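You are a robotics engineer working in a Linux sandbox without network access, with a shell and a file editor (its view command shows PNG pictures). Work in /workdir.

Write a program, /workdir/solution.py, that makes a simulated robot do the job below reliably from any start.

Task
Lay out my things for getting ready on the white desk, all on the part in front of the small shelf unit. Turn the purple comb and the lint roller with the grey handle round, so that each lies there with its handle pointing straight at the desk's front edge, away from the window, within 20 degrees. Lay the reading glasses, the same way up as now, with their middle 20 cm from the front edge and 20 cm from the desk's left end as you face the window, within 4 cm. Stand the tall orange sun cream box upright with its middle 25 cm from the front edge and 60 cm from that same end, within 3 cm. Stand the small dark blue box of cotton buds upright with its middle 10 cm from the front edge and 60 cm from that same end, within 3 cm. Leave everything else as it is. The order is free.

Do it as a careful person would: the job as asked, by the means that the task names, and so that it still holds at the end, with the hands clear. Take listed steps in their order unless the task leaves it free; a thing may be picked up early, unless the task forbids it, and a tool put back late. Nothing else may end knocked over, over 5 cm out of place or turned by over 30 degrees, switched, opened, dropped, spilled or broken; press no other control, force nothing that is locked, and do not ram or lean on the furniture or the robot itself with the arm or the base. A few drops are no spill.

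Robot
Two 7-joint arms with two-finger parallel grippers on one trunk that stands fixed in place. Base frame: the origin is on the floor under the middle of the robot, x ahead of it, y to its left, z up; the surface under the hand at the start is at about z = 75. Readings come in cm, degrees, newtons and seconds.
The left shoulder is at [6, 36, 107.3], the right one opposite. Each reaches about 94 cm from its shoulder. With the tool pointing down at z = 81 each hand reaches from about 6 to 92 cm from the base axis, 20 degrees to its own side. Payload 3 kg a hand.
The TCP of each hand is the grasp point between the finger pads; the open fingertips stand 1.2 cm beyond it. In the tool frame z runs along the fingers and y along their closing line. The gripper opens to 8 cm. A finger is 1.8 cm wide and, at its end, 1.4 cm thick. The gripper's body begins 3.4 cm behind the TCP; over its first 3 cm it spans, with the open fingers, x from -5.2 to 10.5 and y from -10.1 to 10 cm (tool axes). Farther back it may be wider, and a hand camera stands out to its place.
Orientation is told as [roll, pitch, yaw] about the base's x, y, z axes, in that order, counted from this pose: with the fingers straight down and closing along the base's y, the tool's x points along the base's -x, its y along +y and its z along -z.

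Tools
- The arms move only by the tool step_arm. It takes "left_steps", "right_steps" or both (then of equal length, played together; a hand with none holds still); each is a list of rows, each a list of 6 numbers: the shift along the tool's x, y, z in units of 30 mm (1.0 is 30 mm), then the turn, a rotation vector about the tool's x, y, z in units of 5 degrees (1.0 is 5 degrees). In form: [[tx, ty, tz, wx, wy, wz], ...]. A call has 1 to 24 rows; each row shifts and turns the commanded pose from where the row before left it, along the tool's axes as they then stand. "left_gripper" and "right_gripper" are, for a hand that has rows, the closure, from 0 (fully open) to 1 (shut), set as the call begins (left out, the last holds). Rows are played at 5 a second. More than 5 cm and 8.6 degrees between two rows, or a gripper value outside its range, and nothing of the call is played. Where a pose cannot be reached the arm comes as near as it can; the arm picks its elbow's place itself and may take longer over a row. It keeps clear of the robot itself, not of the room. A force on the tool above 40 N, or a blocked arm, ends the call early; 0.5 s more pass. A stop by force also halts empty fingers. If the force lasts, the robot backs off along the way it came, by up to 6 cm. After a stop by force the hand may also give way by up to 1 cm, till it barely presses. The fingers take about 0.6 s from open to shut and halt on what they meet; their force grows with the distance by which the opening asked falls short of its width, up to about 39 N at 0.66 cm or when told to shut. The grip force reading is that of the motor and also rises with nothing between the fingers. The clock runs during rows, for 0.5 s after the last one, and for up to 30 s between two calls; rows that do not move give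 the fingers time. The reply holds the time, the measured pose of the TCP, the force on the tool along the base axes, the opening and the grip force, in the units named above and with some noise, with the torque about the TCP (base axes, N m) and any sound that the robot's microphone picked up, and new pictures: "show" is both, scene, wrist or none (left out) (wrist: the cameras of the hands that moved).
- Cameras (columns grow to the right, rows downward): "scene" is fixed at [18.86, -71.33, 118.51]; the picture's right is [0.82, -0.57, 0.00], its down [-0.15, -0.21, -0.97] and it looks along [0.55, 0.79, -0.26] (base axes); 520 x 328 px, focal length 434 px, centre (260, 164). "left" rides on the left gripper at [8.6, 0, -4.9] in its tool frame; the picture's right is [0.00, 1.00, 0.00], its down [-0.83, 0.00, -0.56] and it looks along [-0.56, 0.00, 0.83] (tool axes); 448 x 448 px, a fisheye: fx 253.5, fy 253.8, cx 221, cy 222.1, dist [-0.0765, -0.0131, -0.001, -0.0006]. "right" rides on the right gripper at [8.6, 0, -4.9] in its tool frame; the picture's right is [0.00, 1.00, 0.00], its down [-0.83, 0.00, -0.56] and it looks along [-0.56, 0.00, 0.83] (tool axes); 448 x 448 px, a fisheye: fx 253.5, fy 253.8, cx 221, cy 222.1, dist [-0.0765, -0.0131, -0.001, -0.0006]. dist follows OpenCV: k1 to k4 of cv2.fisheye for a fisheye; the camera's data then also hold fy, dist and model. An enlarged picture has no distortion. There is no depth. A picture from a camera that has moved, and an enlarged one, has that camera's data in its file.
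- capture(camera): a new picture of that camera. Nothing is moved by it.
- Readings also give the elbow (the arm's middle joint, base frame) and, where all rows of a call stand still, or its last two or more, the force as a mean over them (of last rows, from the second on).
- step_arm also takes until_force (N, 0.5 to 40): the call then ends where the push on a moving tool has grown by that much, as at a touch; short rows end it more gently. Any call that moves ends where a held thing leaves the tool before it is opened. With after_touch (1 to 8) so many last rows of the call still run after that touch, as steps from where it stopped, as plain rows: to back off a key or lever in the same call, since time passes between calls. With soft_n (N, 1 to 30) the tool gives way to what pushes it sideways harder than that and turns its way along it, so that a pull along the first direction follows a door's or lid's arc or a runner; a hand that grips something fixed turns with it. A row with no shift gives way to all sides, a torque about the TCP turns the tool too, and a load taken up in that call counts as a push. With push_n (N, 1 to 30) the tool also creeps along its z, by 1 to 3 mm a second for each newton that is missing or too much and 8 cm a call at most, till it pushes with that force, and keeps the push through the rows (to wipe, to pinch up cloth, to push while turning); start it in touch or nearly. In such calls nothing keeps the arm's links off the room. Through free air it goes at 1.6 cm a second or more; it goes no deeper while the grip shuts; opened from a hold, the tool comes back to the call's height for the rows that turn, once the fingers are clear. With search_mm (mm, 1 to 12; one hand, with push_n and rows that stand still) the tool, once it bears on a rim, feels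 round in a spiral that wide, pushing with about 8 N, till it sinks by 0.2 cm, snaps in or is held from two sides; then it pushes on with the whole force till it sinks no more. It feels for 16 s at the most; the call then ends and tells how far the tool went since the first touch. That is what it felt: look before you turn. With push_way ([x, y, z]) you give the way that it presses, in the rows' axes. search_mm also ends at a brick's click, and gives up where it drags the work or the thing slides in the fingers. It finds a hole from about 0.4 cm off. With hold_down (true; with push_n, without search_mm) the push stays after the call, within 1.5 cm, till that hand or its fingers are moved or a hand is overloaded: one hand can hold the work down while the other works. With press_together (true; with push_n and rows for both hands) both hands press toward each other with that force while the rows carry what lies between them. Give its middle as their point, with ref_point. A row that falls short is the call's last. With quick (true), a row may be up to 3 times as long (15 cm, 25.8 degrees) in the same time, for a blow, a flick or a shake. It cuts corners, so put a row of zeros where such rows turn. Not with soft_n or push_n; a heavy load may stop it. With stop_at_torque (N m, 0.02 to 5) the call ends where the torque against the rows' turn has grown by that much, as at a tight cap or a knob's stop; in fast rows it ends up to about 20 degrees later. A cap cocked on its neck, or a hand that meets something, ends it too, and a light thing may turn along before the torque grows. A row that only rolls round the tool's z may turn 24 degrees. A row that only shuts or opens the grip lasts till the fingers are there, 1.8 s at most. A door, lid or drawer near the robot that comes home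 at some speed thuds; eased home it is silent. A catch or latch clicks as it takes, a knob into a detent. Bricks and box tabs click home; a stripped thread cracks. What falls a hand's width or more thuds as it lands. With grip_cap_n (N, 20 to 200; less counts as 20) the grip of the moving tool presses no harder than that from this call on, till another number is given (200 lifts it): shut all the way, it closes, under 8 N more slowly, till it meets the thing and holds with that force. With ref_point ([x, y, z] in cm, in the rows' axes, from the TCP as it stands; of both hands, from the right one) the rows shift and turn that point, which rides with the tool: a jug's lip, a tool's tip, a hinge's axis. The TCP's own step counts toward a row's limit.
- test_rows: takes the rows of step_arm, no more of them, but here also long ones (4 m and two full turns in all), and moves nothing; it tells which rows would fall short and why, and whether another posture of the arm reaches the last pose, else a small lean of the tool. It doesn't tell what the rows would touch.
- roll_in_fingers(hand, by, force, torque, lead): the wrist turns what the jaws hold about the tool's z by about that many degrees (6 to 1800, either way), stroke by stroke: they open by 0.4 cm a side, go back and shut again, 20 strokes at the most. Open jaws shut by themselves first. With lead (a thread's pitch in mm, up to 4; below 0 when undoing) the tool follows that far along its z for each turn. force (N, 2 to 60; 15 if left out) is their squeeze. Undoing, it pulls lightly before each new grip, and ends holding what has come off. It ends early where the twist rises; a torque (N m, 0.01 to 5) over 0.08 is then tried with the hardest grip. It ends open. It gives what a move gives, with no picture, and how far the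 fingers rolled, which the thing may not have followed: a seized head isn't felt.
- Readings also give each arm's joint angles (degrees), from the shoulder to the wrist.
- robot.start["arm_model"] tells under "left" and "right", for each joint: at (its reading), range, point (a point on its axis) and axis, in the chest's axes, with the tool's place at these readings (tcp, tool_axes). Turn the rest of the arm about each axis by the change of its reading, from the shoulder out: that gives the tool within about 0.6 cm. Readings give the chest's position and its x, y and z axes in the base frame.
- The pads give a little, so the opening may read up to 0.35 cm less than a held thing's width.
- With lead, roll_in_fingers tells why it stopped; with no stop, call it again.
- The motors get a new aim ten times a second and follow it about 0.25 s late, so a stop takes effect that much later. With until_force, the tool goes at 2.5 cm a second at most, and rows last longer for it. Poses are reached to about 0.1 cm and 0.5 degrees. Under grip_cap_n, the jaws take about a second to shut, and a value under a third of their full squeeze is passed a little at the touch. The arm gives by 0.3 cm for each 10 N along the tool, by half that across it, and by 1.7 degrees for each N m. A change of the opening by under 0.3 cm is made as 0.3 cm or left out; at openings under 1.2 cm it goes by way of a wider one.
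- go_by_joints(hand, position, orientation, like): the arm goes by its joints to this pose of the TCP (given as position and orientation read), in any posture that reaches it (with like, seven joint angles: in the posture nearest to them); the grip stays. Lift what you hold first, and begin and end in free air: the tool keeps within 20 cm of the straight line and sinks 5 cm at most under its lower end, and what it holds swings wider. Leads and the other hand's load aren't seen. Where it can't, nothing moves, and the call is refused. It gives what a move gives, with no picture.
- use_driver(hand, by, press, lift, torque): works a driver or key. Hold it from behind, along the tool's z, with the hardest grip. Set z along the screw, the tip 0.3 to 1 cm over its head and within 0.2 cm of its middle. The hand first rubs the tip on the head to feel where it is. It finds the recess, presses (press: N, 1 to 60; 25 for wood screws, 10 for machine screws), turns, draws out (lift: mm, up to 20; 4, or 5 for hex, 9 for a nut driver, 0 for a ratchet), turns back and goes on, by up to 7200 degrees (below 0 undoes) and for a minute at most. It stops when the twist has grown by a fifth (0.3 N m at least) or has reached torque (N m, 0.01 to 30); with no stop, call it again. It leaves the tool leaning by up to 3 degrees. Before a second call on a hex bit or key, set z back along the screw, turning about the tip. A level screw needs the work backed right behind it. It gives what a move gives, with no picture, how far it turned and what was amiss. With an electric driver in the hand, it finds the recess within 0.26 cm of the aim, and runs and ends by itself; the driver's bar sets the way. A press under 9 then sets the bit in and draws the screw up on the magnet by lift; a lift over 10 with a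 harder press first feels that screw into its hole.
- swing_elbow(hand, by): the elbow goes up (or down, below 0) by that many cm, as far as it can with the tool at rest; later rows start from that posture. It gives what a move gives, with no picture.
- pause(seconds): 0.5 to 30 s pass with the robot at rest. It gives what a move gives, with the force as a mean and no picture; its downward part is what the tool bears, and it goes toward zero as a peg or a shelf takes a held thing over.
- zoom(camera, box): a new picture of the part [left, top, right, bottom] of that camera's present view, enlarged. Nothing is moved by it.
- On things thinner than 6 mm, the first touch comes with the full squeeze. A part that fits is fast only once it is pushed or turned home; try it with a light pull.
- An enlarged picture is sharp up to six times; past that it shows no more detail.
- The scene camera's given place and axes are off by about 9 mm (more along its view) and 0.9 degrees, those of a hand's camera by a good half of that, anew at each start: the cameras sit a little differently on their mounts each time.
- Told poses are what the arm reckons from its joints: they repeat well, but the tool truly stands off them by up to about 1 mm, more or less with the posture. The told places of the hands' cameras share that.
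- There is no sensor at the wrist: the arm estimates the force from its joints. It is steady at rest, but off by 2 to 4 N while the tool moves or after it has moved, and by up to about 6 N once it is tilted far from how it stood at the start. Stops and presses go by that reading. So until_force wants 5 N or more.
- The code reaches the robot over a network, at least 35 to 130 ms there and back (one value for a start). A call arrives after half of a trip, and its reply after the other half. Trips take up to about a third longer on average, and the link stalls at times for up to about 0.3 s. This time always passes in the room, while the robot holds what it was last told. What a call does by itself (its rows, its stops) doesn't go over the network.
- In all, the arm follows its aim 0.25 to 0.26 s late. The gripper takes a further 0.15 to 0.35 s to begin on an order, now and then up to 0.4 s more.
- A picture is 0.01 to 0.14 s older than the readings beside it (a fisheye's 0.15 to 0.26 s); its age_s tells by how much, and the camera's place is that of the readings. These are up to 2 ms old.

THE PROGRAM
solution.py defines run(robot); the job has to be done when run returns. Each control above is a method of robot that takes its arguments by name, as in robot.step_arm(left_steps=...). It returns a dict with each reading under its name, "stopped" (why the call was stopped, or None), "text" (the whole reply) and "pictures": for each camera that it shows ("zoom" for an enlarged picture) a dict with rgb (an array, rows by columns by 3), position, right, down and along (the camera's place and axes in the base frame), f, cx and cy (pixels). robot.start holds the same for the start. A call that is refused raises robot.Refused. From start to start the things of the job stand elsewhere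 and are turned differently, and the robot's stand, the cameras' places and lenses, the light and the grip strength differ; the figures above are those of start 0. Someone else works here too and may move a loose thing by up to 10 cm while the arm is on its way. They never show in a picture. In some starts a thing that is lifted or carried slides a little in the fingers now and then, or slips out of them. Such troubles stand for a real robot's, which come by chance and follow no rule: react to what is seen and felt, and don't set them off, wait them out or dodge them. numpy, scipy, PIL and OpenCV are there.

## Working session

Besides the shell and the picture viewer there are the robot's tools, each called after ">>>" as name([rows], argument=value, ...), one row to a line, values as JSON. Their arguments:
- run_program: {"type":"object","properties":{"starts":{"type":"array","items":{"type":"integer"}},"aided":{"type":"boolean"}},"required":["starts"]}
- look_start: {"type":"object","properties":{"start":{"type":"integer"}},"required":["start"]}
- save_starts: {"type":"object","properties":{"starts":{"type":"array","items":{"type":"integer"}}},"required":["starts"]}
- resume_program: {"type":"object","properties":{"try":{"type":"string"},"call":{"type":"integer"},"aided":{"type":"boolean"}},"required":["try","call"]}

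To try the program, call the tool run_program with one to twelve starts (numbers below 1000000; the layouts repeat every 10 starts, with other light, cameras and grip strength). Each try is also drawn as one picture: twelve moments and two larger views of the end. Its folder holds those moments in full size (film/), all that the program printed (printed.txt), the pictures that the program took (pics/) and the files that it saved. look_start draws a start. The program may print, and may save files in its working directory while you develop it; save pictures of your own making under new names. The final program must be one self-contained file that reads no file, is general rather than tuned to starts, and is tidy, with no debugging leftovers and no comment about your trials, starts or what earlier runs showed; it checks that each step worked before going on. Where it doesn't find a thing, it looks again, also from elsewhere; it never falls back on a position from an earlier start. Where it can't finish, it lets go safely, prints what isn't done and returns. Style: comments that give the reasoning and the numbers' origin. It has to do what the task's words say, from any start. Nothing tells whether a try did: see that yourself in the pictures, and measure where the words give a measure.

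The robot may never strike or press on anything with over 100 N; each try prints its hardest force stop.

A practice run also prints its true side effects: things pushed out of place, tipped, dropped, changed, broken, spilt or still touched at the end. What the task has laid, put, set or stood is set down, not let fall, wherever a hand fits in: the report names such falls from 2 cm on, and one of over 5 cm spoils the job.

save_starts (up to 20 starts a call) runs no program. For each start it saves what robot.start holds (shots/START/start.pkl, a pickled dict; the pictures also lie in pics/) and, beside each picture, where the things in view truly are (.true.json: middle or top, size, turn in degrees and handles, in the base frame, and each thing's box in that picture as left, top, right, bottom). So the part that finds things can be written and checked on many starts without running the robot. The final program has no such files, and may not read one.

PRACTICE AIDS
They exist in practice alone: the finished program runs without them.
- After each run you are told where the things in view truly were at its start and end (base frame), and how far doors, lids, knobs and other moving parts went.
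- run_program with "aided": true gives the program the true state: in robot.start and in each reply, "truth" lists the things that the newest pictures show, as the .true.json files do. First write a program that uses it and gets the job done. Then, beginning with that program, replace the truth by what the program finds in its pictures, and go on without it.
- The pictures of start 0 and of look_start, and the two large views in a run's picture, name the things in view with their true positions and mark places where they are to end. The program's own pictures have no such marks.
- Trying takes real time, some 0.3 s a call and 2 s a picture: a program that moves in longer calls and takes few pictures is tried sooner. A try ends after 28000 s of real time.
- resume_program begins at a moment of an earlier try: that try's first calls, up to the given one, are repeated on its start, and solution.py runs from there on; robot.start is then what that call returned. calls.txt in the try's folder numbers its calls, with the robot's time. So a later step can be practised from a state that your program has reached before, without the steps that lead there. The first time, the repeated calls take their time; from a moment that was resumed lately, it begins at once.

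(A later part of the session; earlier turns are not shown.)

```bash
cd /workdir; wc -l src/*.py dev/*.py; cat build.sh; cat src/10_geometry.py src/20_arm.py
```

```text
   126 src/10_geometry.py
   230 src/20_arm.py
   184 src/30_room.py
   107 src/40_view.py
   160 src/50_vision.py
   128 src/55_shapes.py
   479 src/60_things.py
   246 src/70_plan.py
   130 src/75_eyes.py
   227 src/80_job.py
    75 dev/base.py
    34 dev/bench.py
    38 dev/core.py
    30 dev/drop.py
   106 dev/hooks.py
    16 dev/lg.py
    13 dev/mosaic.py
    53 dev/plans.py
    17 dev/sel.py
    24 dev/show.py
  2423 total
#!/bin/bash
# build.sh final | dev [verbosity] [extra file]
cd /workdir
cat src/[0-9]*.py > solution.py
if [ "$1" != final ]; then
  echo "VERBOSE = ${2:-1}" >> solution.py
  cat dev/hooks.py >> solution.py
  [ -n "$3" ] && cat "$3" >> solution.py
fi
python3 -m py_compile solution.py && wc -l solution.py
import copy
import itertools
import warnings
from dataclasses import dataclass

import cv2
import numpy as np
from scipy import ndimage
from scipy.spatial.transform import Rotation

# ----------------------------------------------------------------------------
# Geometry.  Lengths are cm, angles degrees (joints: radians); a pose is a 4 x 4
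# matrix in the base frame.
# ----------------------------------------------------------------------------

X, Y, Z = np.eye(3)
TOOL_DOWN = np.diag([-1.0, 1.0, -1.0])  # the tool's axes at orientation [0, 0, 0]


class Setback(Exception):
    """A step did not work out; the caller looks again and tries anew."""


class NoWay(Setback):
    """A step cannot be made as things stand; nothing has been touched."""


def unit(vector):
    vector = np.asarray(vector, float)
    return vector / (np.linalg.norm(vector, axis=-1, keepdims=True) + 1e-12)


def wrap(angle):
    return (angle + 180.0) % 360.0 - 180.0


def turn(axis, angle):
    return Rotation.from_rotvec(np.asarray(axis, float) * angle, degrees=True).as_matrix()


def pose(position=(0, 0, 0), axes=np.eye(3)):
    matrix = np.eye(4)
    matrix[:3, :3], matrix[:3, 3] = axes, position
    return matrix


def inverse(matrix):
    return pose(-matrix[:3, :3].T @ matrix[:3, 3], matrix[:3, :3].T)


def place(matrix, points):
    """Points of a frame, told in the frame that it stands in."""
    return np.asarray(points, float) @ matrix[:3, :3].T + matrix[:3, 3]


def shifted(matrix, shift):
    return pose(matrix[:3, 3] + shift, matrix[:3, :3])


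def heading(vector):
    return np.degrees(np.arctan2(vector[1], vector[0]))


def apart(first, second):
    """The distance and the angle between two poses."""
    angle = Rotation.from_matrix(first[:3, :3].T @ second[:3, :3]).magnitude()
    return np.linalg.norm(first[:3, 3] - second[:3, 3]), np.degrees(angle)


def farness(first, second, length, angle):
    """How far two poses are apart, in multiples of a length or of an angle, whichever is more."""
    return np.max(np.divide(apart(first, second), (length, angle)))


def part_way(first, second, part):
    """The pose at this part of the straight way from the first to the second."""
    axis = Rotation.from_matrix(first[:3, :3].T @ second[:3, :3]).as_rotvec(degrees=True)
    return pose(first[:3, 3] + part * (second[:3, 3] - first[:3, 3]), first[:3, :3] @ turn(axis, part))


def between(first, second, length, angle):
    """Poses on the straight way to `second`, at most `length` and `angle` apart."""
    count = max(1, int(np.ceil(farness(first, second, length, angle) - 1e-6)))
    return [part_way(first, second, part) for part in np.arange(1, count + 1) / count]


def tool_axes(azimuth, tilt, camera_on_top):
    """Fingers raised by `tilt` from straight down toward `azimuth`, closing level."""
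    return turn(Z, azimuth) @ turn(Y, -tilt) @ TOOL_DOWN @ turn(Z, 180 * camera_on_top)


def grid(xs, ys, zs):
    return np.array(list(itertools.product(xs, ys, zs)), float)


def corners(size):
    return grid((-0.5, 0.5), (-0.5, 0.5), (-0.5, 0.5)) * size


def clearance(balls, blocks):
    """The smallest gap between balls (..., n, 4: middle and radius) and blocks (pose, size)."""
    gap = np.full(balls.shape[:-2], 99.0)
    for where, size in blocks:
        outside = np.abs((balls[..., :3] - where[:3, 3]) @ where[:3, :3]) - np.asarray(size) / 2
        distance = np.linalg.norm(np.maximum(outside, 0), axis=-1) + np.minimum(outside.max(-1), 0)
        gap = np.minimum(gap, (distance - balls[..., 3]).min(-1))
    return gap


def ball_gaps(first, second):
    """The smallest gap between two sets of balls, for stacks (n, balls, 4) of them."""
    distance = np.linalg.norm(first[:, :, None, :3] - second[:, None, :, :3], axis=-1)
    return (distance - first[:, :, None, 3] - second[:, None, :, 3]).min((1, 2))


def balls_at(points, radius):
    points = np.atleast_2d(np.asarray(points, float))
    return np.column_stack([points, np.full(len(points), radius)])


def place_balls(matrix, balls):
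    """Balls of a frame (or of a stack of frames), told in the base frame."""
    middles = balls[:, :3] @ np.swapaxes(matrix[..., :3, :3], -1, -2) + matrix[..., None, :3, 3]
    return np.concatenate([middles, np.broadcast_to(balls[:, 3:], middles.shape[:-1] + (1,))], -1)


# ----------------------------------------------------------------------------
# The arms: kinematics, a rough shape for keeping clear of things, and moves.
# ----------------------------------------------------------------------------

FULL_OPENING = 8.0
FINGERTIP = 1.2      # the fingertips stand this far beyond the TCP
FINGER_WIDTH = 1.8
CAMERA_MOUNT = pose((8.6, 0, -4.9), np.column_stack([Y, unit((-0.827, 0, -0.562)), unit((-0.562, 0, 0.827))]))
ELBOW_RANGE = np.radians((28, 160))  # from the arm at its longest to the hand close to the shoulder

# The hand in the tool frame.  The spans are the data sheet's; the thickness of
# the body (4.4 cm) and its add-ons were measured in pictures of the hand.
HAND = np.vstack([
    balls_at(grid((-2.2, 2.2), np.linspace(-10.1, 10.1, 11), (-3.4,)), 0.0),  # edges of the body's face
    balls_at(grid((0,), np.linspace(-8, 8, 5), (-5.7,)), 2.3),
    balls_at(grid((0,), np.linspace(-7.5, 7.5, 5), (-9.0,)), 3.0),
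    balls_at(grid((-5.2,), (-1.7, 1.7), (-5.0, -9.0)), 0.0),                  # box opposite the camera
    balls_at((9.2, 0, -5.9), 1.8), balls_at((5.0, 0, -8.0), 1.2),             # camera and its stalk
    balls_at(grid((0,), (0,), (-13, -18, -23)), 4.8),                         # last link
    balls_at(grid((-5.0,), (-5.0, 5.0), (-13.0,)), 2.5),                      # its button housing
])


def hand_balls(opening):
    """The hand with its fingers, which thicken from 1.4 cm at the tip toward the body."""
    side = opening / 2
    edges = (-FINGER_WIDTH / 2, FINGER_WIDTH / 2)
    tips = grid(edges, (-side - 1.4, -side, side, side + 1.4), (FINGERTIP,))
    roots = grid((0,), (-side - 1.4, side + 1.4), (-0.6, -2.4))
    return np.vstack([HAND, balls_at(tips, 0.0), balls_at(roots, 1.0)])


class Arm:
    """One arm.  `link` is the robot together with its latest readings."""

    def __init__(self, link, side):
        self.link, self.side = link, side
        start = link.robot.start
        model = start["arm_model"][side]
        chest = pose(start["chest position"], np.array(start["chest axes"]).T)
        self.zero = np.radians(model["at"])
        self.low, self.high = np.radians(model["range"]).T
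        self.low[3], self.high[3] = ELBOW_RANGE
        self.pivots = place(chest, model["point"])
        self.axes = unit(np.array(model["axis"]) @ chest[:3, :3].T)
        self.cross = np.array([np.cross(np.eye(3), axis) for axis in self.axes])
        tool = chest @ pose(model["tcp"], np.array(model["tool_axes"]).T)
        self.tool_at_zero = pose(tool[:3, 3], Rotation.from_matrix(tool[:3, :3]).as_matrix())
        self.shoulder = self.pivots[1]
        self.load = np.zeros((0, 4))   # balls round a held thing, in the tool frame
        self.held = None               # the tool in that thing's frame
        self.held_width = 0.0
        self.camera_shift = None       # from the camera's told place to its true one, once measured

    # Readings

    def reading(self, name):
        return self.link.readings[f"{self.side}_{name}"]

    @property
    def tool(self):
        axes = Rotation.from_euler("xyz", self.reading("orientation"), degrees=True).as_matrix()
        return pose(self.reading("position"), axes @ TOOL_DOWN)

    @property
    def joints(self):
        return np.radians(self.reading("joint angles"))

    @property
    def opening(self):
        return self.reading("grip_width")

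    def still_holds(self):
        return self.opening > 0.6 * self.held_width

    # Kinematics, on stacks of postures

    def forward(self, joints):
        """Tool poses, and each joint's pivot and axis."""
        change = np.atleast_2d(joints) - self.zero
        count = len(change)
        spin, shift = np.tile(np.eye(3), (count, 1, 1)), np.zeros((count, 3))
        pivots, axes = np.empty((count, 7, 3)), np.empty((count, 7, 3))
        for i, cross in enumerate(self.cross):
            pivots[:, i], axes[:, i] = spin @ self.pivots[i] + shift, spin @ self.axes[i]
            angle = change[:, i, None, None]
            spin = spin @ (np.eye(3) + np.sin(angle) * cross + (1 - np.cos(angle)) * (cross @ cross))
            shift = pivots[:, i] - spin @ self.pivots[i]
        moved = np.tile(np.eye(4), (count, 1, 1))
        moved[:, :3, :3], moved[:, :3, 3] = spin, shift
        return moved @ self.tool_at_zero, pivots, axes

    def solve(self, target, joints, rounds=8, relax=0):
        """Postures near `joints` that reach the target, and which of them do.

        In the first `relax` rounds the spare freedom moves joints off their limits.
        """
        joints = np.array(np.atleast_2d(joints), float)
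        for step in range(rounds + 1):
            tools, pivots, axes = self.forward(joints)
            twist = Rotation.from_matrix(target[:3, :3] @ np.swapaxes(tools[:, :3, :3], 1, 2)).as_rotvec()
            error = np.hstack([target[:3, 3] - tools[:, :3, 3], 30 * twist])  # a radian counts as 30 cm
            size = np.linalg.norm(error, axis=1)
            if step == rounds or (step >= relax and size.max() < 0.01):
                return joints, size < 0.05
            rates = np.concatenate([np.cross(axes, tools[:, None, :3, 3] - pivots), 30 * axes], 2)
            jacobian = np.swapaxes(rates, 1, 2)
            solver = rates @ np.linalg.inv(jacobian @ rates + (0.1 + size)[:, None, None] * np.eye(6))
            ease = np.zeros_like(joints)
            if step < relax:
                ease = 0.15 * (np.exp((self.low - joints) / 0.4) - np.exp((joints - self.high) / 0.4))
            change = ease + (solver @ (error[..., None] - jacobian @ ease[..., None]))[..., 0]
            change *= np.minimum(1, 0.35 / (np.abs(change).max(1, keepdims=True) + 1e-9))
            joints = np.clip(joints + change, self.low, self.high)

    def within_reach(self, target):
        # 20.7 cm from the TCP back to the wrist; 81 cm for upper arm, forearm and the wrist's offset.
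        return bool(np.linalg.norm(place(target, (0, 0, -20.7)) - self.shoulder) < 81)

    def postures(self, target, count=40):
        """Distinct postures that reach the target, with the upper arm leaning forward or upright."""
        if not self.within_reach(target):
            return np.zeros((0, 7))
        rng = np.random.default_rng(1)
        seeds = rng.uniform(np.radians([-50, -40, -90, 50, -140, 10, -190]),
                            np.radians([70, 70, 90, 140, 140, 130, 100]), (count, 7))
        joints, reached = self.solve(target, np.vstack([self.joints, seeds]), rounds=40, relax=22)
        kept = []
        for posture in joints[reached & (np.abs(joints[:, 0]) < np.radians(100))]:
            if all(np.abs(posture - other).max() > 0.25 for other in kept):
                kept.append(posture)
        return np.array(kept).reshape(-1, 7)

    def follow(self, joints, targets, relax=0):
        """Carry each posture along the targets: (postures, targets, 7), and which ones get through."""
        way, through = [], np.ones(len(joints), bool)
        for target in targets:
            moved, reached = self.solve(target, joints, rounds=relax + 7, relax=relax)
            through &= reached & (np.abs(moved - joints).max(1) < 0.6)
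            joints = moved
            way.append(joints)
        return np.stack(way, 1), through

    def spare(self, joints):
        """Degrees left to the nearest joint limit."""
        return np.degrees(np.minimum(joints - self.low, self.high - joints).min(-1))

    def shape(self, joints):
        """Balls round the upper arm, round the forearm and round the hand with its load."""
        tools, pivots, axes = self.forward(joints)
        shoulder, elbow, wrist = pivots[:, 1], pivots[:, 3], pivots[:, 4]

        def chain(points, radius):
            return np.concatenate([np.stack(points, 1), np.full((len(tools), len(points), 1), radius)], 2)

        upper = chain([shoulder + part * (elbow - shoulder) for part in (0.35, 0.7, 1.0)], 8.5)
        fore = chain([elbow + part * (wrist - elbow) for part in (0.3, 0.55, 0.8)]
                     + [wrist + 4 * axes[:, 5], wrist - 4 * axes[:, 5]], 6.5)
        return upper, fore, place_balls(tools, np.vstack([hand_balls(self.opening), self.load]))

    # Moves

    def play(self, rows, **options):
        reply = None
        for first in range(0, len(rows), 24):
            reply = self.link.call("step_arm", **{f"{self.side}_steps": rows[first:first + 24]}, **options)
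            if reply["stopped"]:
                break
        return reply["stopped"]

    def line(self, target, step=2.0, **options):
        """Go straight to a pose by `step` cm a row; gives the reason for a stop, or None."""
        way = [self.tool] + between(self.tool, target, step, 6.0)
        rows = []
        for before, after in zip(way, way[1:]):
            change = inverse(before) @ after
            twist = Rotation.from_matrix(change[:3, :3]).as_rotvec(degrees=True)
            rows.append([*(change[:3, 3] / 3).tolist(), *(twist / 5).tolist()])  # units of 3 cm and 5 degrees
        return self.play(rows, **options)

    def reach(self, target, step=2.0, **options):
        """Like line, for moves that have to arrive."""
        stopped = self.line(target, step, **options)
        distance, angle = apart(self.tool, target)
        if stopped or distance > 0.6 or angle > 2.5:
            raise Setback(f"the {self.side} hand fell short by {distance:.1f} cm ({stopped or 'no stop'})")

    def fingers(self, opening, force=200):
        closure = float(np.clip(1 - opening / FULL_OPENING, 0, 1))
        self.play([[0.0] * 6], **{f"{self.side}_gripper": closure}, grip_cap_n=force)

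    def let_go(self, opening):
        self.fingers(opening)
        self.load, self.held = np.zeros((0, 4)), None

    def hop(self, joints, splits=2):
        """Go to a posture by the joints; a hop that the robot refuses is made in halves."""
        target = self.forward(joints)[0][0]
        with warnings.catch_warnings():
            warnings.simplefilter("ignore")  # level fingers make the three angles ambiguous, not wrong
            angles = Rotation.from_matrix(target[:3, :3] @ TOOL_DOWN).as_euler("xyz", degrees=True)
        try:
            reply = self.link.call("go_by_joints", hand=self.side, position=target[:3, 3].tolist(),
                                   orientation=angles.tolist(), like=np.degrees(joints).tolist())
        except self.link.robot.Refused as refusal:
            if splits:
                self.hop((self.joints + joints) / 2, splits - 1)
                self.hop(joints, splits - 1)
            elif np.abs(joints - self.joints).max() < np.radians(25):  # so short that a straight line is the same
                self.reach(target, until_force=14)
            else:
                raise NoWay(f"the {self.side} arm refuses a move: {refusal}")
            return
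        if reply["stopped"]:
            raise Setback(f"the {self.side} arm was stopped: {reply['stopped']}")


class Link:
    """The robot, with the readings of its latest reply."""

    def __init__(self, robot):
        self.robot, self.readings = robot, robot.start

    def call(self, name, **arguments):
        reply = getattr(self.robot, name)(**arguments)
        if "left_position" in reply:
            self.readings = reply
        return reply
```

```bash
cd /workdir; cat src/30_room.py src/40_view.py
```

```text
# ----------------------------------------------------------------------------
# The desk and the room round it.  Desk measures: u from the front edge toward
# the window, v from the left end toward the right.
# ----------------------------------------------------------------------------

DESK_Z = 75.0
DESK_WIDTH = 78.5   # of the front edge, up to the side table; the shelf unit is as wide
SIDE_TABLE = 27.0   # how far the side table juts out beyond that edge
SHELF_FRONT = 31.0  # the shelf unit and what stands on it begin here

# The furniture as blocks (u, v and z spans), triangulated from pictures and rounded outward.
DESK_TOP = [((0, 52), (0, 220), (0, DESK_Z)), ((-SIDE_TABLE, 0), (DESK_WIDTH, 220), (0, DESK_Z))]
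SHELF_UNIT = [
    ((SHELF_FRONT + 2, 52), (0, DESK_WIDTH + 1), (DESK_Z, 90)),  # lower level
    ((SHELF_FRONT, 52), (0, DESK_WIDTH + 1), (89, 95)),          # board and tray
    ((SHELF_FRONT - 0.5, 52), (24, 36), (89, 102.5)),            # chest of drawers
    ((34, 52), (0, 23), (95, 105)), ((34, 52), (55, DESK_WIDTH + 1), (95, 105)),  # walls of the bays
    ((35, 52), (36, 55), (95, 100.5)), ((41, 52), (23, 55), (95, 106.5)),         # small things, back row
    ((34, 46), (0, 13), (105, 110)), ((42, 52), (34, 42), (106, 109.5)),          # pens, lotion bottle
]
SURROUNDINGS = [
    ((50, 90), (-60, 220), (0, 250)),      # window
    ((20, 90), (-120, -20), (0, 250)), ((34, 90), (-20, -1), (0, 250)),  # wall left of the desk
    ((15, 52), (95, 220), (DESK_Z, 115)),  # things on the side table
]


class Desk:
    """The desk's front left corner and the direction of the window, in the base frame."""

    def __init__(self, corner, azimuth):
        self.azimuth = azimuth
        self.frame = pose((corner[0], corner[1], 0), turn(Z, azimuth))
        self.inward, self.rightward = self.frame[:3, 0], -self.frame[:3, 1]

    def at(self, u, v, z=DESK_Z):
        return place(self.frame, np.stack(np.broadcast_arrays(u, np.negative(v), z), -1))

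    def measures(self, points):
        """(u, v, z) of base frame points."""
        return place(inverse(self.frame), points) * (1, -1, 1)

    def blocks(self, spans):
        return [(pose(self.at(*np.mean(span, 1)), self.frame[:3, :3]), np.ptp(span, axis=1)) for span in spans]


# The robot's own stand and the columns under its shoulders (base frame).
OWN_STAND = [(pose((0, 0, 37)), (36, 110, 76)), (pose((6, 36, 95)), (20, 20, 42)), (pose((6, -36, 95)), (20, 20, 42))]


class Mover:
    """Moves the arms through free air, clear of the furniture, the things and each other."""

    SAFE_GAP = 2.5

    def __init__(self, arms):
        self.arms, self.desk, self.things = arms, None, []

    def other(self, arm):
        return next(each for each in self.arms if each is not arm)

    def neighbours(self, but):
        return [block for thing in self.things if thing is not but for block in thing.blocks()]

    def obstacles(self, but=None):
        if self.desk is None:  # nothing is known yet: keep above the height of any furniture
            return [(pose((120, 0, 55)), (190, 400, 110))]
        return self.desk.blocks(DESK_TOP + SURROUNDINGS + SHELF_UNIT) + self.neighbours(but)

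    def gaps(self, arm, joints, but=None, hand=True, other_arm=True):
        """The arm's smallest gap to anything, for each posture."""
        upper, fore, tool = arm.shape(joints)
        outer = np.concatenate([fore, tool], 1)
        gap = np.minimum(clearance(np.concatenate([upper, outer if hand else fore], 1), self.obstacles(but)),
                         clearance(outer, OWN_STAND))
        pairs = [(tool, upper)]
        if other_arm:
            partner = self.other(arm)
            theirs = np.concatenate(partner.shape(partner.joints), 1)
            theirs = theirs[:, theirs[0, :, 3] > 1.5] + (0, 0, 0, 3)  # the large balls, grown to cover the rest
            pairs.append((np.concatenate([upper, outer], 1), theirs))
        for first, second in pairs:
            gap = np.minimum(gap, ball_gaps(first, second))
        return gap

    def hides(self, arm, camera, target):
        """Whether the arm is between a camera and what lies round its target."""
        sight = np.linspace((*camera, 3), (*target, 0.4 * np.linalg.norm(target - camera)), 6)
        return ball_gaps(np.concatenate(arm.shape(arm.joints), 1), sight[None])[0] < 0

    def shortened(self, arm, way, but):
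        """As few of a way's postures as keep the hand within 1.5 cm of it, and no nearer to anything."""
        way, kept, first = np.array([arm.joints, *way]), [], 0
        points = arm.forward(way)[0][:, :3, 3]
        need = min(1.5, self.gaps(arm, way, but, other_arm=False).min()) - 0.3
        for last in range(2, len(way) + 1):
            if last < len(way):
                short = np.linspace(way[first], way[last], 3 * (last - first) + 1)
                passed = arm.forward(short)[0][:, :3, 3]
                off = np.linalg.norm(points[first:last, None] - passed, axis=-1).min(1).max()
                if (off < 1.5 and np.abs(way[last] - way[first]).max() < np.radians(70)
                        and self.gaps(arm, short, but, other_arm=False).min() > need):
                    continue
            first = last - 1
            kept.append(way[first])
        return kept

    def route(self, arm, goal):
        """A free way in joint space: straight, or by way of one or two postures tried at random."""
        start = arm.joints
        need = min(self.SAFE_GAP, self.gaps(arm, np.array([start, goal])).min() - 0.3)

        def free(first, second):
            count = 2 + int(np.abs(second - first).max() / 0.05)
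            way = np.linspace(first, second, count)
            return all(self.gaps(arm, part).min() >= need for part in (way[2::5], way) if len(part))

        if free(start, goal):
            return [goal]
        rng = np.random.default_rng(2)
        from_start, to_goal = [], []
        for spread in (0.2, 0.35, 0.5, 0.7, 0.9):
            vias = start + rng.uniform(0, 1, (60, 1)) * (goal - start) + rng.normal(0, spread, (60, 7))
            vias = vias[arm.spare(vias) > 8]
            vias = vias[self.gaps(arm, vias) > need + 2]
            for via in sorted(vias, key=lambda via: np.linalg.norm(via - start) + np.linalg.norm(via - goal))[:20]:
                first, second = free(start, via), free(via, goal)
                if first and second:
                    return [via, goal]
                from_start += [via] * first
                to_goal += [via] * second
            for first, second in itertools.product(from_start[-5:], to_goal[-5:]):
                if free(first, second):
                    return [first, second, goal]
        return None

    def travel(self, arm, goal):
        """Take the arm to a posture; the other arm withdraws first if it is in the way."""
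        busy = bool(len(self.other(arm).load))
        way = self.route(arm, goal) if busy or self.gaps(arm, goal, hand=False)[0] > 0 else None
        if way is None and not busy:
            self.park(self.other(arm))
            way = self.route(arm, goal)
        if way is None:
            raise NoWay(f"no free way for the {arm.side} arm")
        self.go_along(arm, way)

    @staticmethod
    def go_along(arm, way):
        for posture in way:
            # In hops of up to 70 degrees the robot's own way stays on the one that was checked.
            count = int(np.ceil(np.abs(posture - arm.joints).max() / np.radians(70) - 0.02))
            for part in np.linspace(arm.joints, posture, count + 1)[1:]:
                arm.hop(part)

    def park(self, arm):
        """Fold the arm back on its own side, the hand above all that stands on the desk."""
        outward = np.sign(arm.shoulder[1])
        target = pose(arm.shoulder + (32, 8 * outward, 16), TOOL_DOWN)
        if apart(arm.tool, target)[0] < 2:
            return
        goal = arm.solve(target, np.radians([-10, -45, 0, 135, 0, 90, -10]), rounds=30)[0][0]
        way = self.route(arm, goal)
        if way is None:
            raise NoWay(f"no free way back for the {arm.side} arm")
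        self.go_along(arm, way)

    def take_up(self, options):
        """Bring a hand to the first of the (arm, tool pose) options that it reaches freely."""
        for arm, target in options:
            if clearance(place_balls(target, hand_balls(arm.opening)), self.obstacles()) < self.SAFE_GAP:
                continue
            joints = arm.postures(target, 16)
            if len(joints):
                joints = joints[(arm.spare(joints) > 6) & (self.gaps(arm, joints, other_arm=False) > 2)]
            if len(joints):
                try:
                    self.travel(arm, min(joints, key=lambda posture: np.linalg.norm(posture - arm.joints)))
                    return arm
                except NoWay:
                    pass
        return None


# ----------------------------------------------------------------------------
# Pictures.
# ----------------------------------------------------------------------------

class View:
    """A picture with its camera.  Pixel coordinates are whole at pixel middles."""

    def __init__(self, picture, arm=None):
        self.rgb = np.ascontiguousarray(picture["rgb"])
        axes = np.column_stack([picture["right"], picture["down"], picture["along"]])
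        self.frame = pose(picture["position"], Rotation.from_matrix(axes).as_matrix())
        self.focal = np.array([picture["f"], picture.get("fy", picture["f"])])
        self.centre = np.array([picture["cx"], picture["cy"]]) - 0.5
        self.lens = np.asarray(picture["dist"]) if picture.get("model") == "fisheye" else None
        self.free = np.ones(self.rgb.shape[:2], np.uint8)  # where the own hand hides nothing
        self.cues = {}
        if arm is not None:
            self.tool, self.opening = arm.tool, arm.opening
            if arm.camera_shift is not None:
                self.frame = shifted(self.frame, self.tool[:3, :3] @ arm.camera_shift)
            self.mask_hand(0.15 if arm.camera_shift is not None else 0.9)

    @property
    def origin(self):
        return self.frame[:3, 3]

    def project(self, points):
        """Pixels of base frame points; far outside the picture for those behind the camera."""
        local = (np.asarray(points, float) - self.origin) @ self.frame[:3, :3]
        across, depth = local[..., :2], local[..., 2:]
        if self.lens is None:
            flat = np.where(depth > 0.1, across / np.maximum(depth, 0.1), 30.0)
        else:
            radius = np.linalg.norm(across, axis=-1, keepdims=True) + 1e-9
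            angle = np.arctan2(radius, depth)
            bent = angle * (1 + sum(k * angle ** (2 * i + 2) for i, k in enumerate(self.lens)))
            flat = np.where(angle < 1.2, across * bent / radius, 30.0)
        return flat * self.focal + self.centre

    def rays(self, pixels):
        """Directions in the base frame through pixels."""
        flat = (np.asarray(pixels, float) - self.centre) / self.focal
        if self.lens is not None:
            bent = np.linalg.norm(flat, axis=-1, keepdims=True) + 1e-9
            angle = bent
            for _ in range(8):
                angle = np.minimum(bent / (1 + sum(k * angle ** (2 * i + 2) for i, k in enumerate(self.lens))), 1.4)
            flat = flat * np.tan(angle) / bent
        return unit(np.concatenate([flat, np.ones_like(flat[..., :1])], -1)) @ self.frame[:3, :3].T

    def mask_hand(self, slack):
        """Strike out the hand's body, its fingers and the fisheye's black corners."""
        rows, columns = self.free.shape
        rays = self.rays(np.stack(np.meshgrid(np.arange(columns), np.arange(rows)), -1))
        in_tool = rays @ self.tool[:3, :3]
        self.free[np.arctan2(-in_tool[..., 0], in_tool[..., 2]) > np.radians(73)] = 0  # the body begins at 77
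        if self.lens is not None:
            self.free[rays @ self.frame[:3, 2] < np.cos(np.radians(56))] = 0
        for side in (-1, 1):
            inner = self.opening / 2 - slack
            across = (-FINGER_WIDTH / 2 - slack, FINGER_WIDTH / 2 + slack)
            # The pad with its shell, then the link that slants outward from it: (y, y, z) at both ends.
            for ends in (((0, 1.5, FINGERTIP + slack), (0, 1.6, -0.4 - slack)), ((0.8, 1.6, -0.4), (0.5, 3.5, -3.4))):
                part = np.vstack([grid(across, side * (inner + np.array([near, far + 2 * slack])), (z,))
                                  for near, far, z in ends])
                outline = self.project(place(self.tool, part)).round().astype(np.int32)
                cv2.fillConvexPoly(self.free, cv2.convexHull(outline), 0)

    def cue(self, name):
        """An image of one property; shares of colour and logarithms do not change with the light."""
        if name not in self.cues:
            red, green, blue = cv2.split(cv2.GaussianBlur(self.rgb.astype(np.float32), (0, 0), 0.8))
            whole = red + green + blue + 30  # the 30 keeps down the grain of dark parts
            self.cues[name] = {
                "lightness": lambda: np.log(whole),
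                "purple": lambda: (np.minimum(red, blue) - green) / whole,
                "blue": lambda: np.minimum(blue - np.maximum(red, green), 2 * (green - red) + 0.2 * whole) / whole,
                "orange": lambda: np.minimum(green - blue, 2 * (red - green) + 0.15 * whole) / whole,
            }[name]()
        return self.cues[name]

    def sees(self, points):
        return lookup(self.free, self.project(points), cv2.INTER_NEAREST) > 0

    def sample(self, image, points):
        return lookup(image, self.project(points))


def lookup(image, pixels, method=cv2.INTER_LINEAR):
    """An image's values at pixels (..., 2); zero outside."""
    flat = pixels.reshape(-1, 2).astype(np.float32)
    padded = np.zeros((-(-len(flat) // 1024) * 1024, 2), np.float32)  # remap wants a picture-like map
    padded[:len(flat)] = flat
    values = cv2.remap(image, padded.reshape(-1, 1024, 2), None, method)
    return values.reshape((-1,) + image.shape[2:])[:len(flat)].reshape(pixels.shape[:-1] + image.shape[2:])


def tool_looking(camera, target, roll):
    """The tool pose with its camera at a place, looking at a target.

    The fingers lie to the side of the picture that faces `roll`, a direction.
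    """
    along = unit(np.asarray(target) - camera)
    right = unit(np.cross(roll, along))
    return pose(camera, np.column_stack([right, np.cross(along, right), along])) @ inverse(CAMERA_MOUNT)
```

```bash
cd /workdir; cat src/50_vision.py src/55_shapes.py
```

```text
# ----------------------------------------------------------------------------
# Fitting shapes to pictures.  A shape is judged by what its edges separate, not
# by absolute colours, so that light, shadows and colour cast matter little.
# Functions here take stacks of poses (n, 4, 4) and judge them all at once.
# ----------------------------------------------------------------------------

def edges_along(line, step):
    """Points about `step` apart on a polyline, and its direction at each."""
    line = np.asarray(line, float)
    points, tangents = [], []
    for first, second in zip(line, line[1:]):
        count = max(1, round(np.linalg.norm(second - first) / step))
        points += [first + (i + 0.5) / count * (second - first) for i in range(count)]
        tangents += [unit(second - first)] * count
    return np.array([points, tangents])


def eye_in(view, poses):
    """The camera's place in each pose's frame: (n, 1, 3)."""
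    return (view.origin - poses[:, None, :3, 3]) @ poses[:, :3, :3]


def probe(view, cue, poses, edges, gap, parts=(1, -1)):
    """A cue's values beside edge points, at these parts of `gap` to the left, and what is in sight."""
    spin = np.swapaxes(poses[:, :3, :3], 1, 2)
    points = edges[0] @ spin + poses[:, None, :3, 3]
    sight = view.origin - points
    pixel = np.linalg.norm(sight, axis=-1, keepdims=True) / view.focal[0]
    aside = unit(np.cross(sight, edges[1] @ spin)) * np.maximum(gap, 1.2 * pixel)
    left, right = view.project(points + aside), view.project(points - aside)
    seen = lookup(view.free, left, cv2.INTER_NEAREST) & lookup(view.free, right, cv2.INTER_NEAREST)
    return *(lookup(view.cue(cue), right + (1 + part) / 2 * (left - right)) for part in parts), seen


def evidence(values, seen, weights=1.0):
    """Per pose: the weighted sum of the values in sight, the weight in sight, and the whole weight."""
    weights = np.broadcast_to(weights, seen.shape)
    return np.array([(values * seen * weights).sum(1), (seen * weights).sum(1), weights.sum(1)])


def rating(pieces, doubt=0.0):
    """The mean of the evidence in sight, from 0 to 1.

    What is hidden counts against it by the part `doubt`, and fully beyond 40 % of the whole.
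    """
    total, seen, whole = sum(pieces)
    seen = np.maximum(seen, 0.6 * whole + 1e-6)
    return total / (seen + doubt * (whole - seen))


def nudged(start, changes, axes=np.eye(3)):
    """Poses shifted along and turned about the axes through their own middle, by changes (n, 6)."""
    poses = np.tile(start, (len(changes), 1, 1))
    poses[:, :3, 3] += changes[:, :3] @ axes.T
    poses[:, :3, :3] = Rotation.from_rotvec(changes[:, 3:] @ axes.T, degrees=True).as_matrix() @ start[:3, :3]
    return poses


def refine(rate, start, spread, gaps, axes=np.eye(3), rounds=4):
    """The best pose near `start` and its rating, by drawing ever closer round the best draws.

    `spread` is how far it may be off along and about the axes; `gaps` go from coarse to fine.
    """
    rng = np.random.default_rng(3)
    spread = np.asarray(spread, float)
    middle, scatter = np.zeros(6), np.diag(spread ** 2)
    for gap in np.repeat(gaps, rounds):
        draws = rng.multivariate_normal(middle, scatter, 130, method="eigh")
        best = draws[np.argsort(-rate(nudged(start, draws, axes), gap))[:13]]
        scatter = 0.7 * (best - middle).T @ (best - middle) / len(best) + 0.3 * scatter
        middle = best.mean(0)
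    found = nudged(start, middle[None], axes)
    return rate(found, gaps[-1])[0], found[0]


def best_seeds(rate, seeds, gap, count, distance=2.0, angle=20.0):
    """The best few of many poses, no two of them alike."""
    ratings = np.concatenate([rate(seeds[i:i + 2000], gap) for i in range(0, len(seeds), 2000)])
    kept = []
    for seed in seeds[np.argsort(-ratings)[:400]]:
        if all(farness(seed, other, distance, angle) > 1 for other in kept):
            kept.append(seed)
            if len(kept) == count:
                break
    return kept


def spread_over(places, axes, swings):
    """Poses at all the places, with the axes turned about the vertical by all the swings."""
    poses = np.tile(np.eye(4), (len(places), len(swings), 1, 1))
    poses[..., :3, 3] = np.asarray(places)[:, None]
    poses[..., :3, :3] = [turn(Z, swing) @ axes for swing in swings]
    return poses.reshape(-1, 4, 4)


def camera_shift(view):
    """How far the camera truly sits from its told place (tool axes), and how sure that is.

    The fingers are where the readings say, so any offset in the picture is the
    camera's.  The lines are those on a finger's face toward the camera, measured
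    in enlarged pictures: y from the pad's surface outward, and z.
    """
    lines = [([(0.95, 1.1), (0.95, -0.3)], True),                    # white shell against the dark pad
             ([(1.45, -0.25), (1.45, 1.1)], False), ([(1.4, 1.2), (0.1, 1.2)], False),  # outline of the tip
             ([(0.05, -0.35), (0.8, -0.35)], False), ([(0, -0.3), (0, 0.35)], False),   # back and face of the pad
             ([(0.9, -0.45), (1.7, -1.8)], False), ([(2.45, -1.7), (1.65, -0.45)], False)]  # the slanting link
    edges, signs = [], []
    for side, (line, signed) in itertools.product((1, -1), lines):
        edges.append(edges_along([(FINGER_WIDTH / 2, side * (view.opening / 2 + y), z) for y, z in line], 0.25))
        signs += [side * signed] * edges[-1].shape[1]
    edges, signs = np.concatenate(edges, 1), np.array(signs)

    def rate(poses, gap):
        left, right, _ = probe(view, "lightness", poses, edges, gap)
        step = np.where(signs, signs * (left - right), np.abs(left - right))
        return np.average(np.tanh(step / 0.25), axis=1, weights=1 + 2 * np.abs(signs))

    # The mount is off by some 0.5 cm across the view and twice that along it.
    sight = view.frame[:3, :3]
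    shifts = grid(np.arange(-1.5, 1.6, 0.2), np.arange(-1.5, 1.6, 0.2), np.arange(-2.7, 2.8, 0.3))
    seeds = nudged(view.tool, np.hstack([shifts, 0 * shifts]), sight)
    rated, seen = max((refine(rate, seed, (0.1, 0.1, 0.25, 0, 0, 0), (0.14, 0.08, 0.05), sight)
                       for seed in best_seeds(rate, seeds, 0.16, 4, 0.5)), key=lambda fit: fit[0])
    return rated, (view.tool[:3, 3] - seen[:3, 3]) @ view.tool[:3, :3]


EDGE_SHOWING = (0.4, -0.2, 0)  # the white of the top goes on a little round its edges


def find_desk(views):
    """The desk from its outline, white against the floor, and the ratings of that outline's four parts.

    They are the left end, the front edge and the side table's two edges; it takes them all
    to tell the desk's corner from the side table's.  In the desk's frame x is u and y is -v.
    """
    lines = [[(24, 0, 0), (2, 0, 0)], [(0, -2, 0), (0, 2 - DESK_WIDTH, 0)],
             [(-2, -DESK_WIDTH, 0), (2 - SIDE_TABLE, -DESK_WIDTH, 0)],
             [(-SIDE_TABLE, -DESK_WIDTH - 3, 0), (-SIDE_TABLE, -DESK_WIDTH - 30, 0)]]
    middle = pose((0, -DESK_WIDTH / 2, 0))  # turning about the front edge's middle decouples turn and shift
    parts = [edges_along(place(inverse(middle), line), step) for line, step in zip(lines, (2, 4, 2.5, 5))]

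    def rating_of(edges, poses, gap):
        """The mean over a part's points; one that no view shows counts as nothing."""
        left, right, seen = np.swapaxes([probe(view, "lightness", poses, edges, gap) for view in views], 0, 1)
        return ((np.tanh((left - right) / 0.3) * seen).sum(0) / np.maximum(1, seen.sum(0))).mean(1)

    def ratings(poses, gap):
        return np.array([rating_of(edges, poses, gap) for edges in parts])

    def rate(poses, gap):
        return np.average(ratings(poses, gap), 0, weights=(2, 4, 2, 1))

    places = grid(np.arange(20, 80, 2.5), np.arange(-70, 70, 2.5), (DESK_Z,))  # anywhere within reach
    seeds = best_seeds(rate, spread_over(places, np.eye(3), np.arange(-75, 76, 5)), 2.0, 6, 6, 12)
    found = max((refine(rate, seed, (1.5, 1.5, 0, 0, 0, 2.5), (1.5, 0.7, 0.3)) for seed in seeds),
                key=lambda fit: fit[0])[1]
    corner = found @ inverse(middle) @ pose(EDGE_SHOWING)
    return Desk(corner[:3, 3], heading(corner[:3, 0])), ratings(found[None], 0.6)[:, 0]


# ----------------------------------------------------------------------------
# What the things look like, each in its own frame; the measures were taken from
# enlarged pictures.  Every function gives the evidence for a stack of poses.
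# ----------------------------------------------------------------------------

COARSE = 0.8  # the gap for choosing among seeds, which lie 1.3 cm and 10 degrees apart

# Anticlockwise: teeth, neck, handle and back.
COMB_OUTLINE = edges_along([(x, y, 0) for x, y in (
    (-7.0, -1.1), (0.35, -1.1), (0.35, 0.3), (1.8, -0.08), (6.8, -0.08), (6.8, 1.17), (-7.0, 1.2), (-7.0, -1.1))], 0.7)


def comb_evidence(view, poses, gap):
    """Purple inside the outline and not outside."""
    left, right, seen = probe(view, "purple", poses, COMB_OUTLINE, min(gap, 0.7))
    face = np.sign(eye_in(view, poses)[..., 2])  # seen from beneath, the outline runs clockwise
    across = 1 + np.abs(COMB_OUTLINE[1, :, 1])   # the few edges across it fix its place lengthwise
    return evidence(np.tanh(face * (left - right) / 0.05), seen, across)


ROLL_RADIUS, ROLL_ENDS = 2.55, (-10.95, -0.95)
ROLLER_HANDLE = np.array([(0.3, 1.15), (2.0, 1.15), (6.5, 1.45), (8.0, 1.45), (10.0, 1.3)]).T  # x and radius
ROLLER_TIP = 11.0


def roller_evidence(view, poses, gap):
    """The outline of a body of revolution that is plain along its length.

    On the whole the roll is lighter and the handle darker than the desk, which
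    guides the coarse search.  In the hand's shadow an edge may be of either sign,
    so the fine fit takes any step, less the soft slope that goes on beyond the gap.
    """
    toward = unit(eye_in(view, poses) * (0, 1, 1))
    beside = np.cross(toward, X)

    def probes(along, radius, angles, crosswise, parts):
        angles = np.radians(np.broadcast_to(angles, np.shape(along)))[:, None]
        outward = np.cos(angles) * toward + np.sin(angles) * beside
        points = along[:, None] * X + np.reshape(radius, (-1, 1)) * outward
        tangents = np.cross(X, outward) if crosswise else X + 0 * outward
        return probe(view, "lightness", poses, (points, tangents), gap, parts)

    def edge(sign, *where):
        left, right, far_left, far_right, seen = probes(*where, (1, -1, 2, -2))
        step = left - right
        if gap > COARSE - 0.1:
            step = np.tanh(np.sign(sign) * step / 0.12)
            return evidence(np.maximum(step, -0.4 * step), seen, abs(sign))
        if gap < 0.4:
            step = 1.6 * (2 * step - (far_left - far_right))
        steady = ndimage.uniform_filter1d(np.tanh(step / 0.12), 4)  # grain has no steady sign
        return evidence(np.abs(steady), seen, abs(sign))

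    def grain(along, radius):
        shade, seen = probes(along, radius, 0, False, (0,))
        return evidence(np.abs(np.diff(shade, 2)), seen[:, 2:] & seen[:, 1:-1] & seen[:, :-2])

    roll, handle = np.linspace(-10.0, -1.9, 7), np.linspace(0.3, 9.8, 9)
    of_roll, of_handle = 0, edge(2, np.array([ROLLER_TIP]), 0.0, 0, True)
    for side, end in zip((1, -1), ROLL_ENDS):
        of_roll += edge(side, np.full(7, end), ROLL_RADIUS, np.linspace(-65, 65, 7), True)
        of_roll += edge(-side, roll, ROLL_RADIUS, 90 * side, False)
        of_handle += edge(side, handle, np.interp(handle, *ROLLER_HANDLE), 90 * side, False)
    rough, count, _ = grain(roll, ROLL_RADIUS) + grain(handle[2:-1], 1.3)  # the handle has a hole at its end
    total = of_roll + of_handle
    total[0] /= 1 + (rough / (count + 1e-6) / 0.2) ** 2
    total[0] *= np.minimum(1, 0.5 + of_handle[1] / of_handle[2])  # the roll alone does not tell which way it points
    return total


def glasses_wires():
    """Middle lines of rims, bridge and folded temples; the lenses face -y."""
    rim = [(0.7, 0.4), (1.1, 1.05), (2.0, 1.32), (4.4, 1.32), (5.3, 1.05), (5.7, 0.4)]
    rim += [(x, -z) for x, z in rim[::-1]] + rim[:1]
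    half = [[(x, 0.08 * x - 0.97, z) for x, z in rim], [(0, -0.95, 0.93), (0.8, -0.9, 0.6)],
            [(5.6, -0.5, 0.87), (6.3, 0.1, 0.88), (-3.0, 0.68, 0.35), (-5.45, 0.92, -1.3)]]
    return np.concatenate([edges_along(np.multiply(line, (side, 1, 1)), 0.8) for side in (1, -1) for line in half], 1)


GLASSES_WIRES = glasses_wires()
WIRE_RADIUS = 0.18


def glasses_evidence(view, poses, gap):
    """A dark wire with something lighter on both sides; a coarse gap lets the wire be a little off."""
    across = np.linspace(-0.5, 0.5, 1 + 2 * int(gap / 0.3) + 2)[1:-1] * 2 * gap / (gap + WIRE_RADIUS)
    left, right, *middle, seen = probe(view, "lightness", poses, GLASSES_WIRES, gap + WIRE_RADIUS, (1, -1, *across))
    wire = np.min(middle, 0)
    return evidence((np.tanh((left - wire) / 0.25) + np.tanh((right - wire) / 0.25)) / 2, seen)


def box_edges(size):
    """Edge points, their directions, and the normals of the faces to their left and right."""
    size = size - 0.1  # the edges are rounded
    rows = []
    for first, second, one, two in itertools.product(range(3), range(3), (1, -1), (1, -1)):
        if first < second:
            left, right = one * np.eye(3)[first], two * np.eye(3)[second]
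            along = np.cross(left, right)
            count = int(np.abs(along) @ size / 1.5) + 3
            rows += [(((left + right) / 2 + along * ((i + 0.5) / count - 0.5)) * size, along, left, right)
                     for i in range(count)]
    return np.swapaxes(rows, 0, 1)


def box_evidence(view, poses, gap, edges, colour, lowest):
    """The box's colour inside its outline and not outside; what is under `lowest` is taken as hidden.

    Glare bleaches single faces, so a change of shade will do for an edge as long
    as the box as a whole has the colour.
    """
    sight = eye_in(view, poses) - edges[0]
    above = poses[:, 2, :3] @ edges[0].T + poses[:, 2, 3:] > lowest
    left_shows, right_shows = ((sight * normals).sum(-1) > 0 for normals in edges[2:])
    inside = 1.0 * left_shows - right_shows
    left, right, seen = probe(view, colour, poses, edges, gap)
    seen = seen & above
    tint = np.where(inside, inside * (left - right), np.abs(left - right))
    coloured = sum(evidence(np.clip(side / 0.06, 0, 1), seen, shows)
                   for side, shows in ((left, left_shows), (right, right_shows)))
    left, right, _ = probe(view, "lightness", poses, edges, gap)
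    edge = np.tanh(tint / 0.06 + np.abs(left - right) / np.where(inside, 0.5, 0.15))
    share = np.minimum(1, 1.5 * coloured[0] / (coloured[1] + 1e-6))
    weights = np.abs(inside) + 0.6 * (left_shows & right_shows)
    # Being hidden in the tray is to be expected, and counts only a little against a fit.
    return evidence(edge * share[:, None], seen, weights * np.where(above, 1, 0.3))
```

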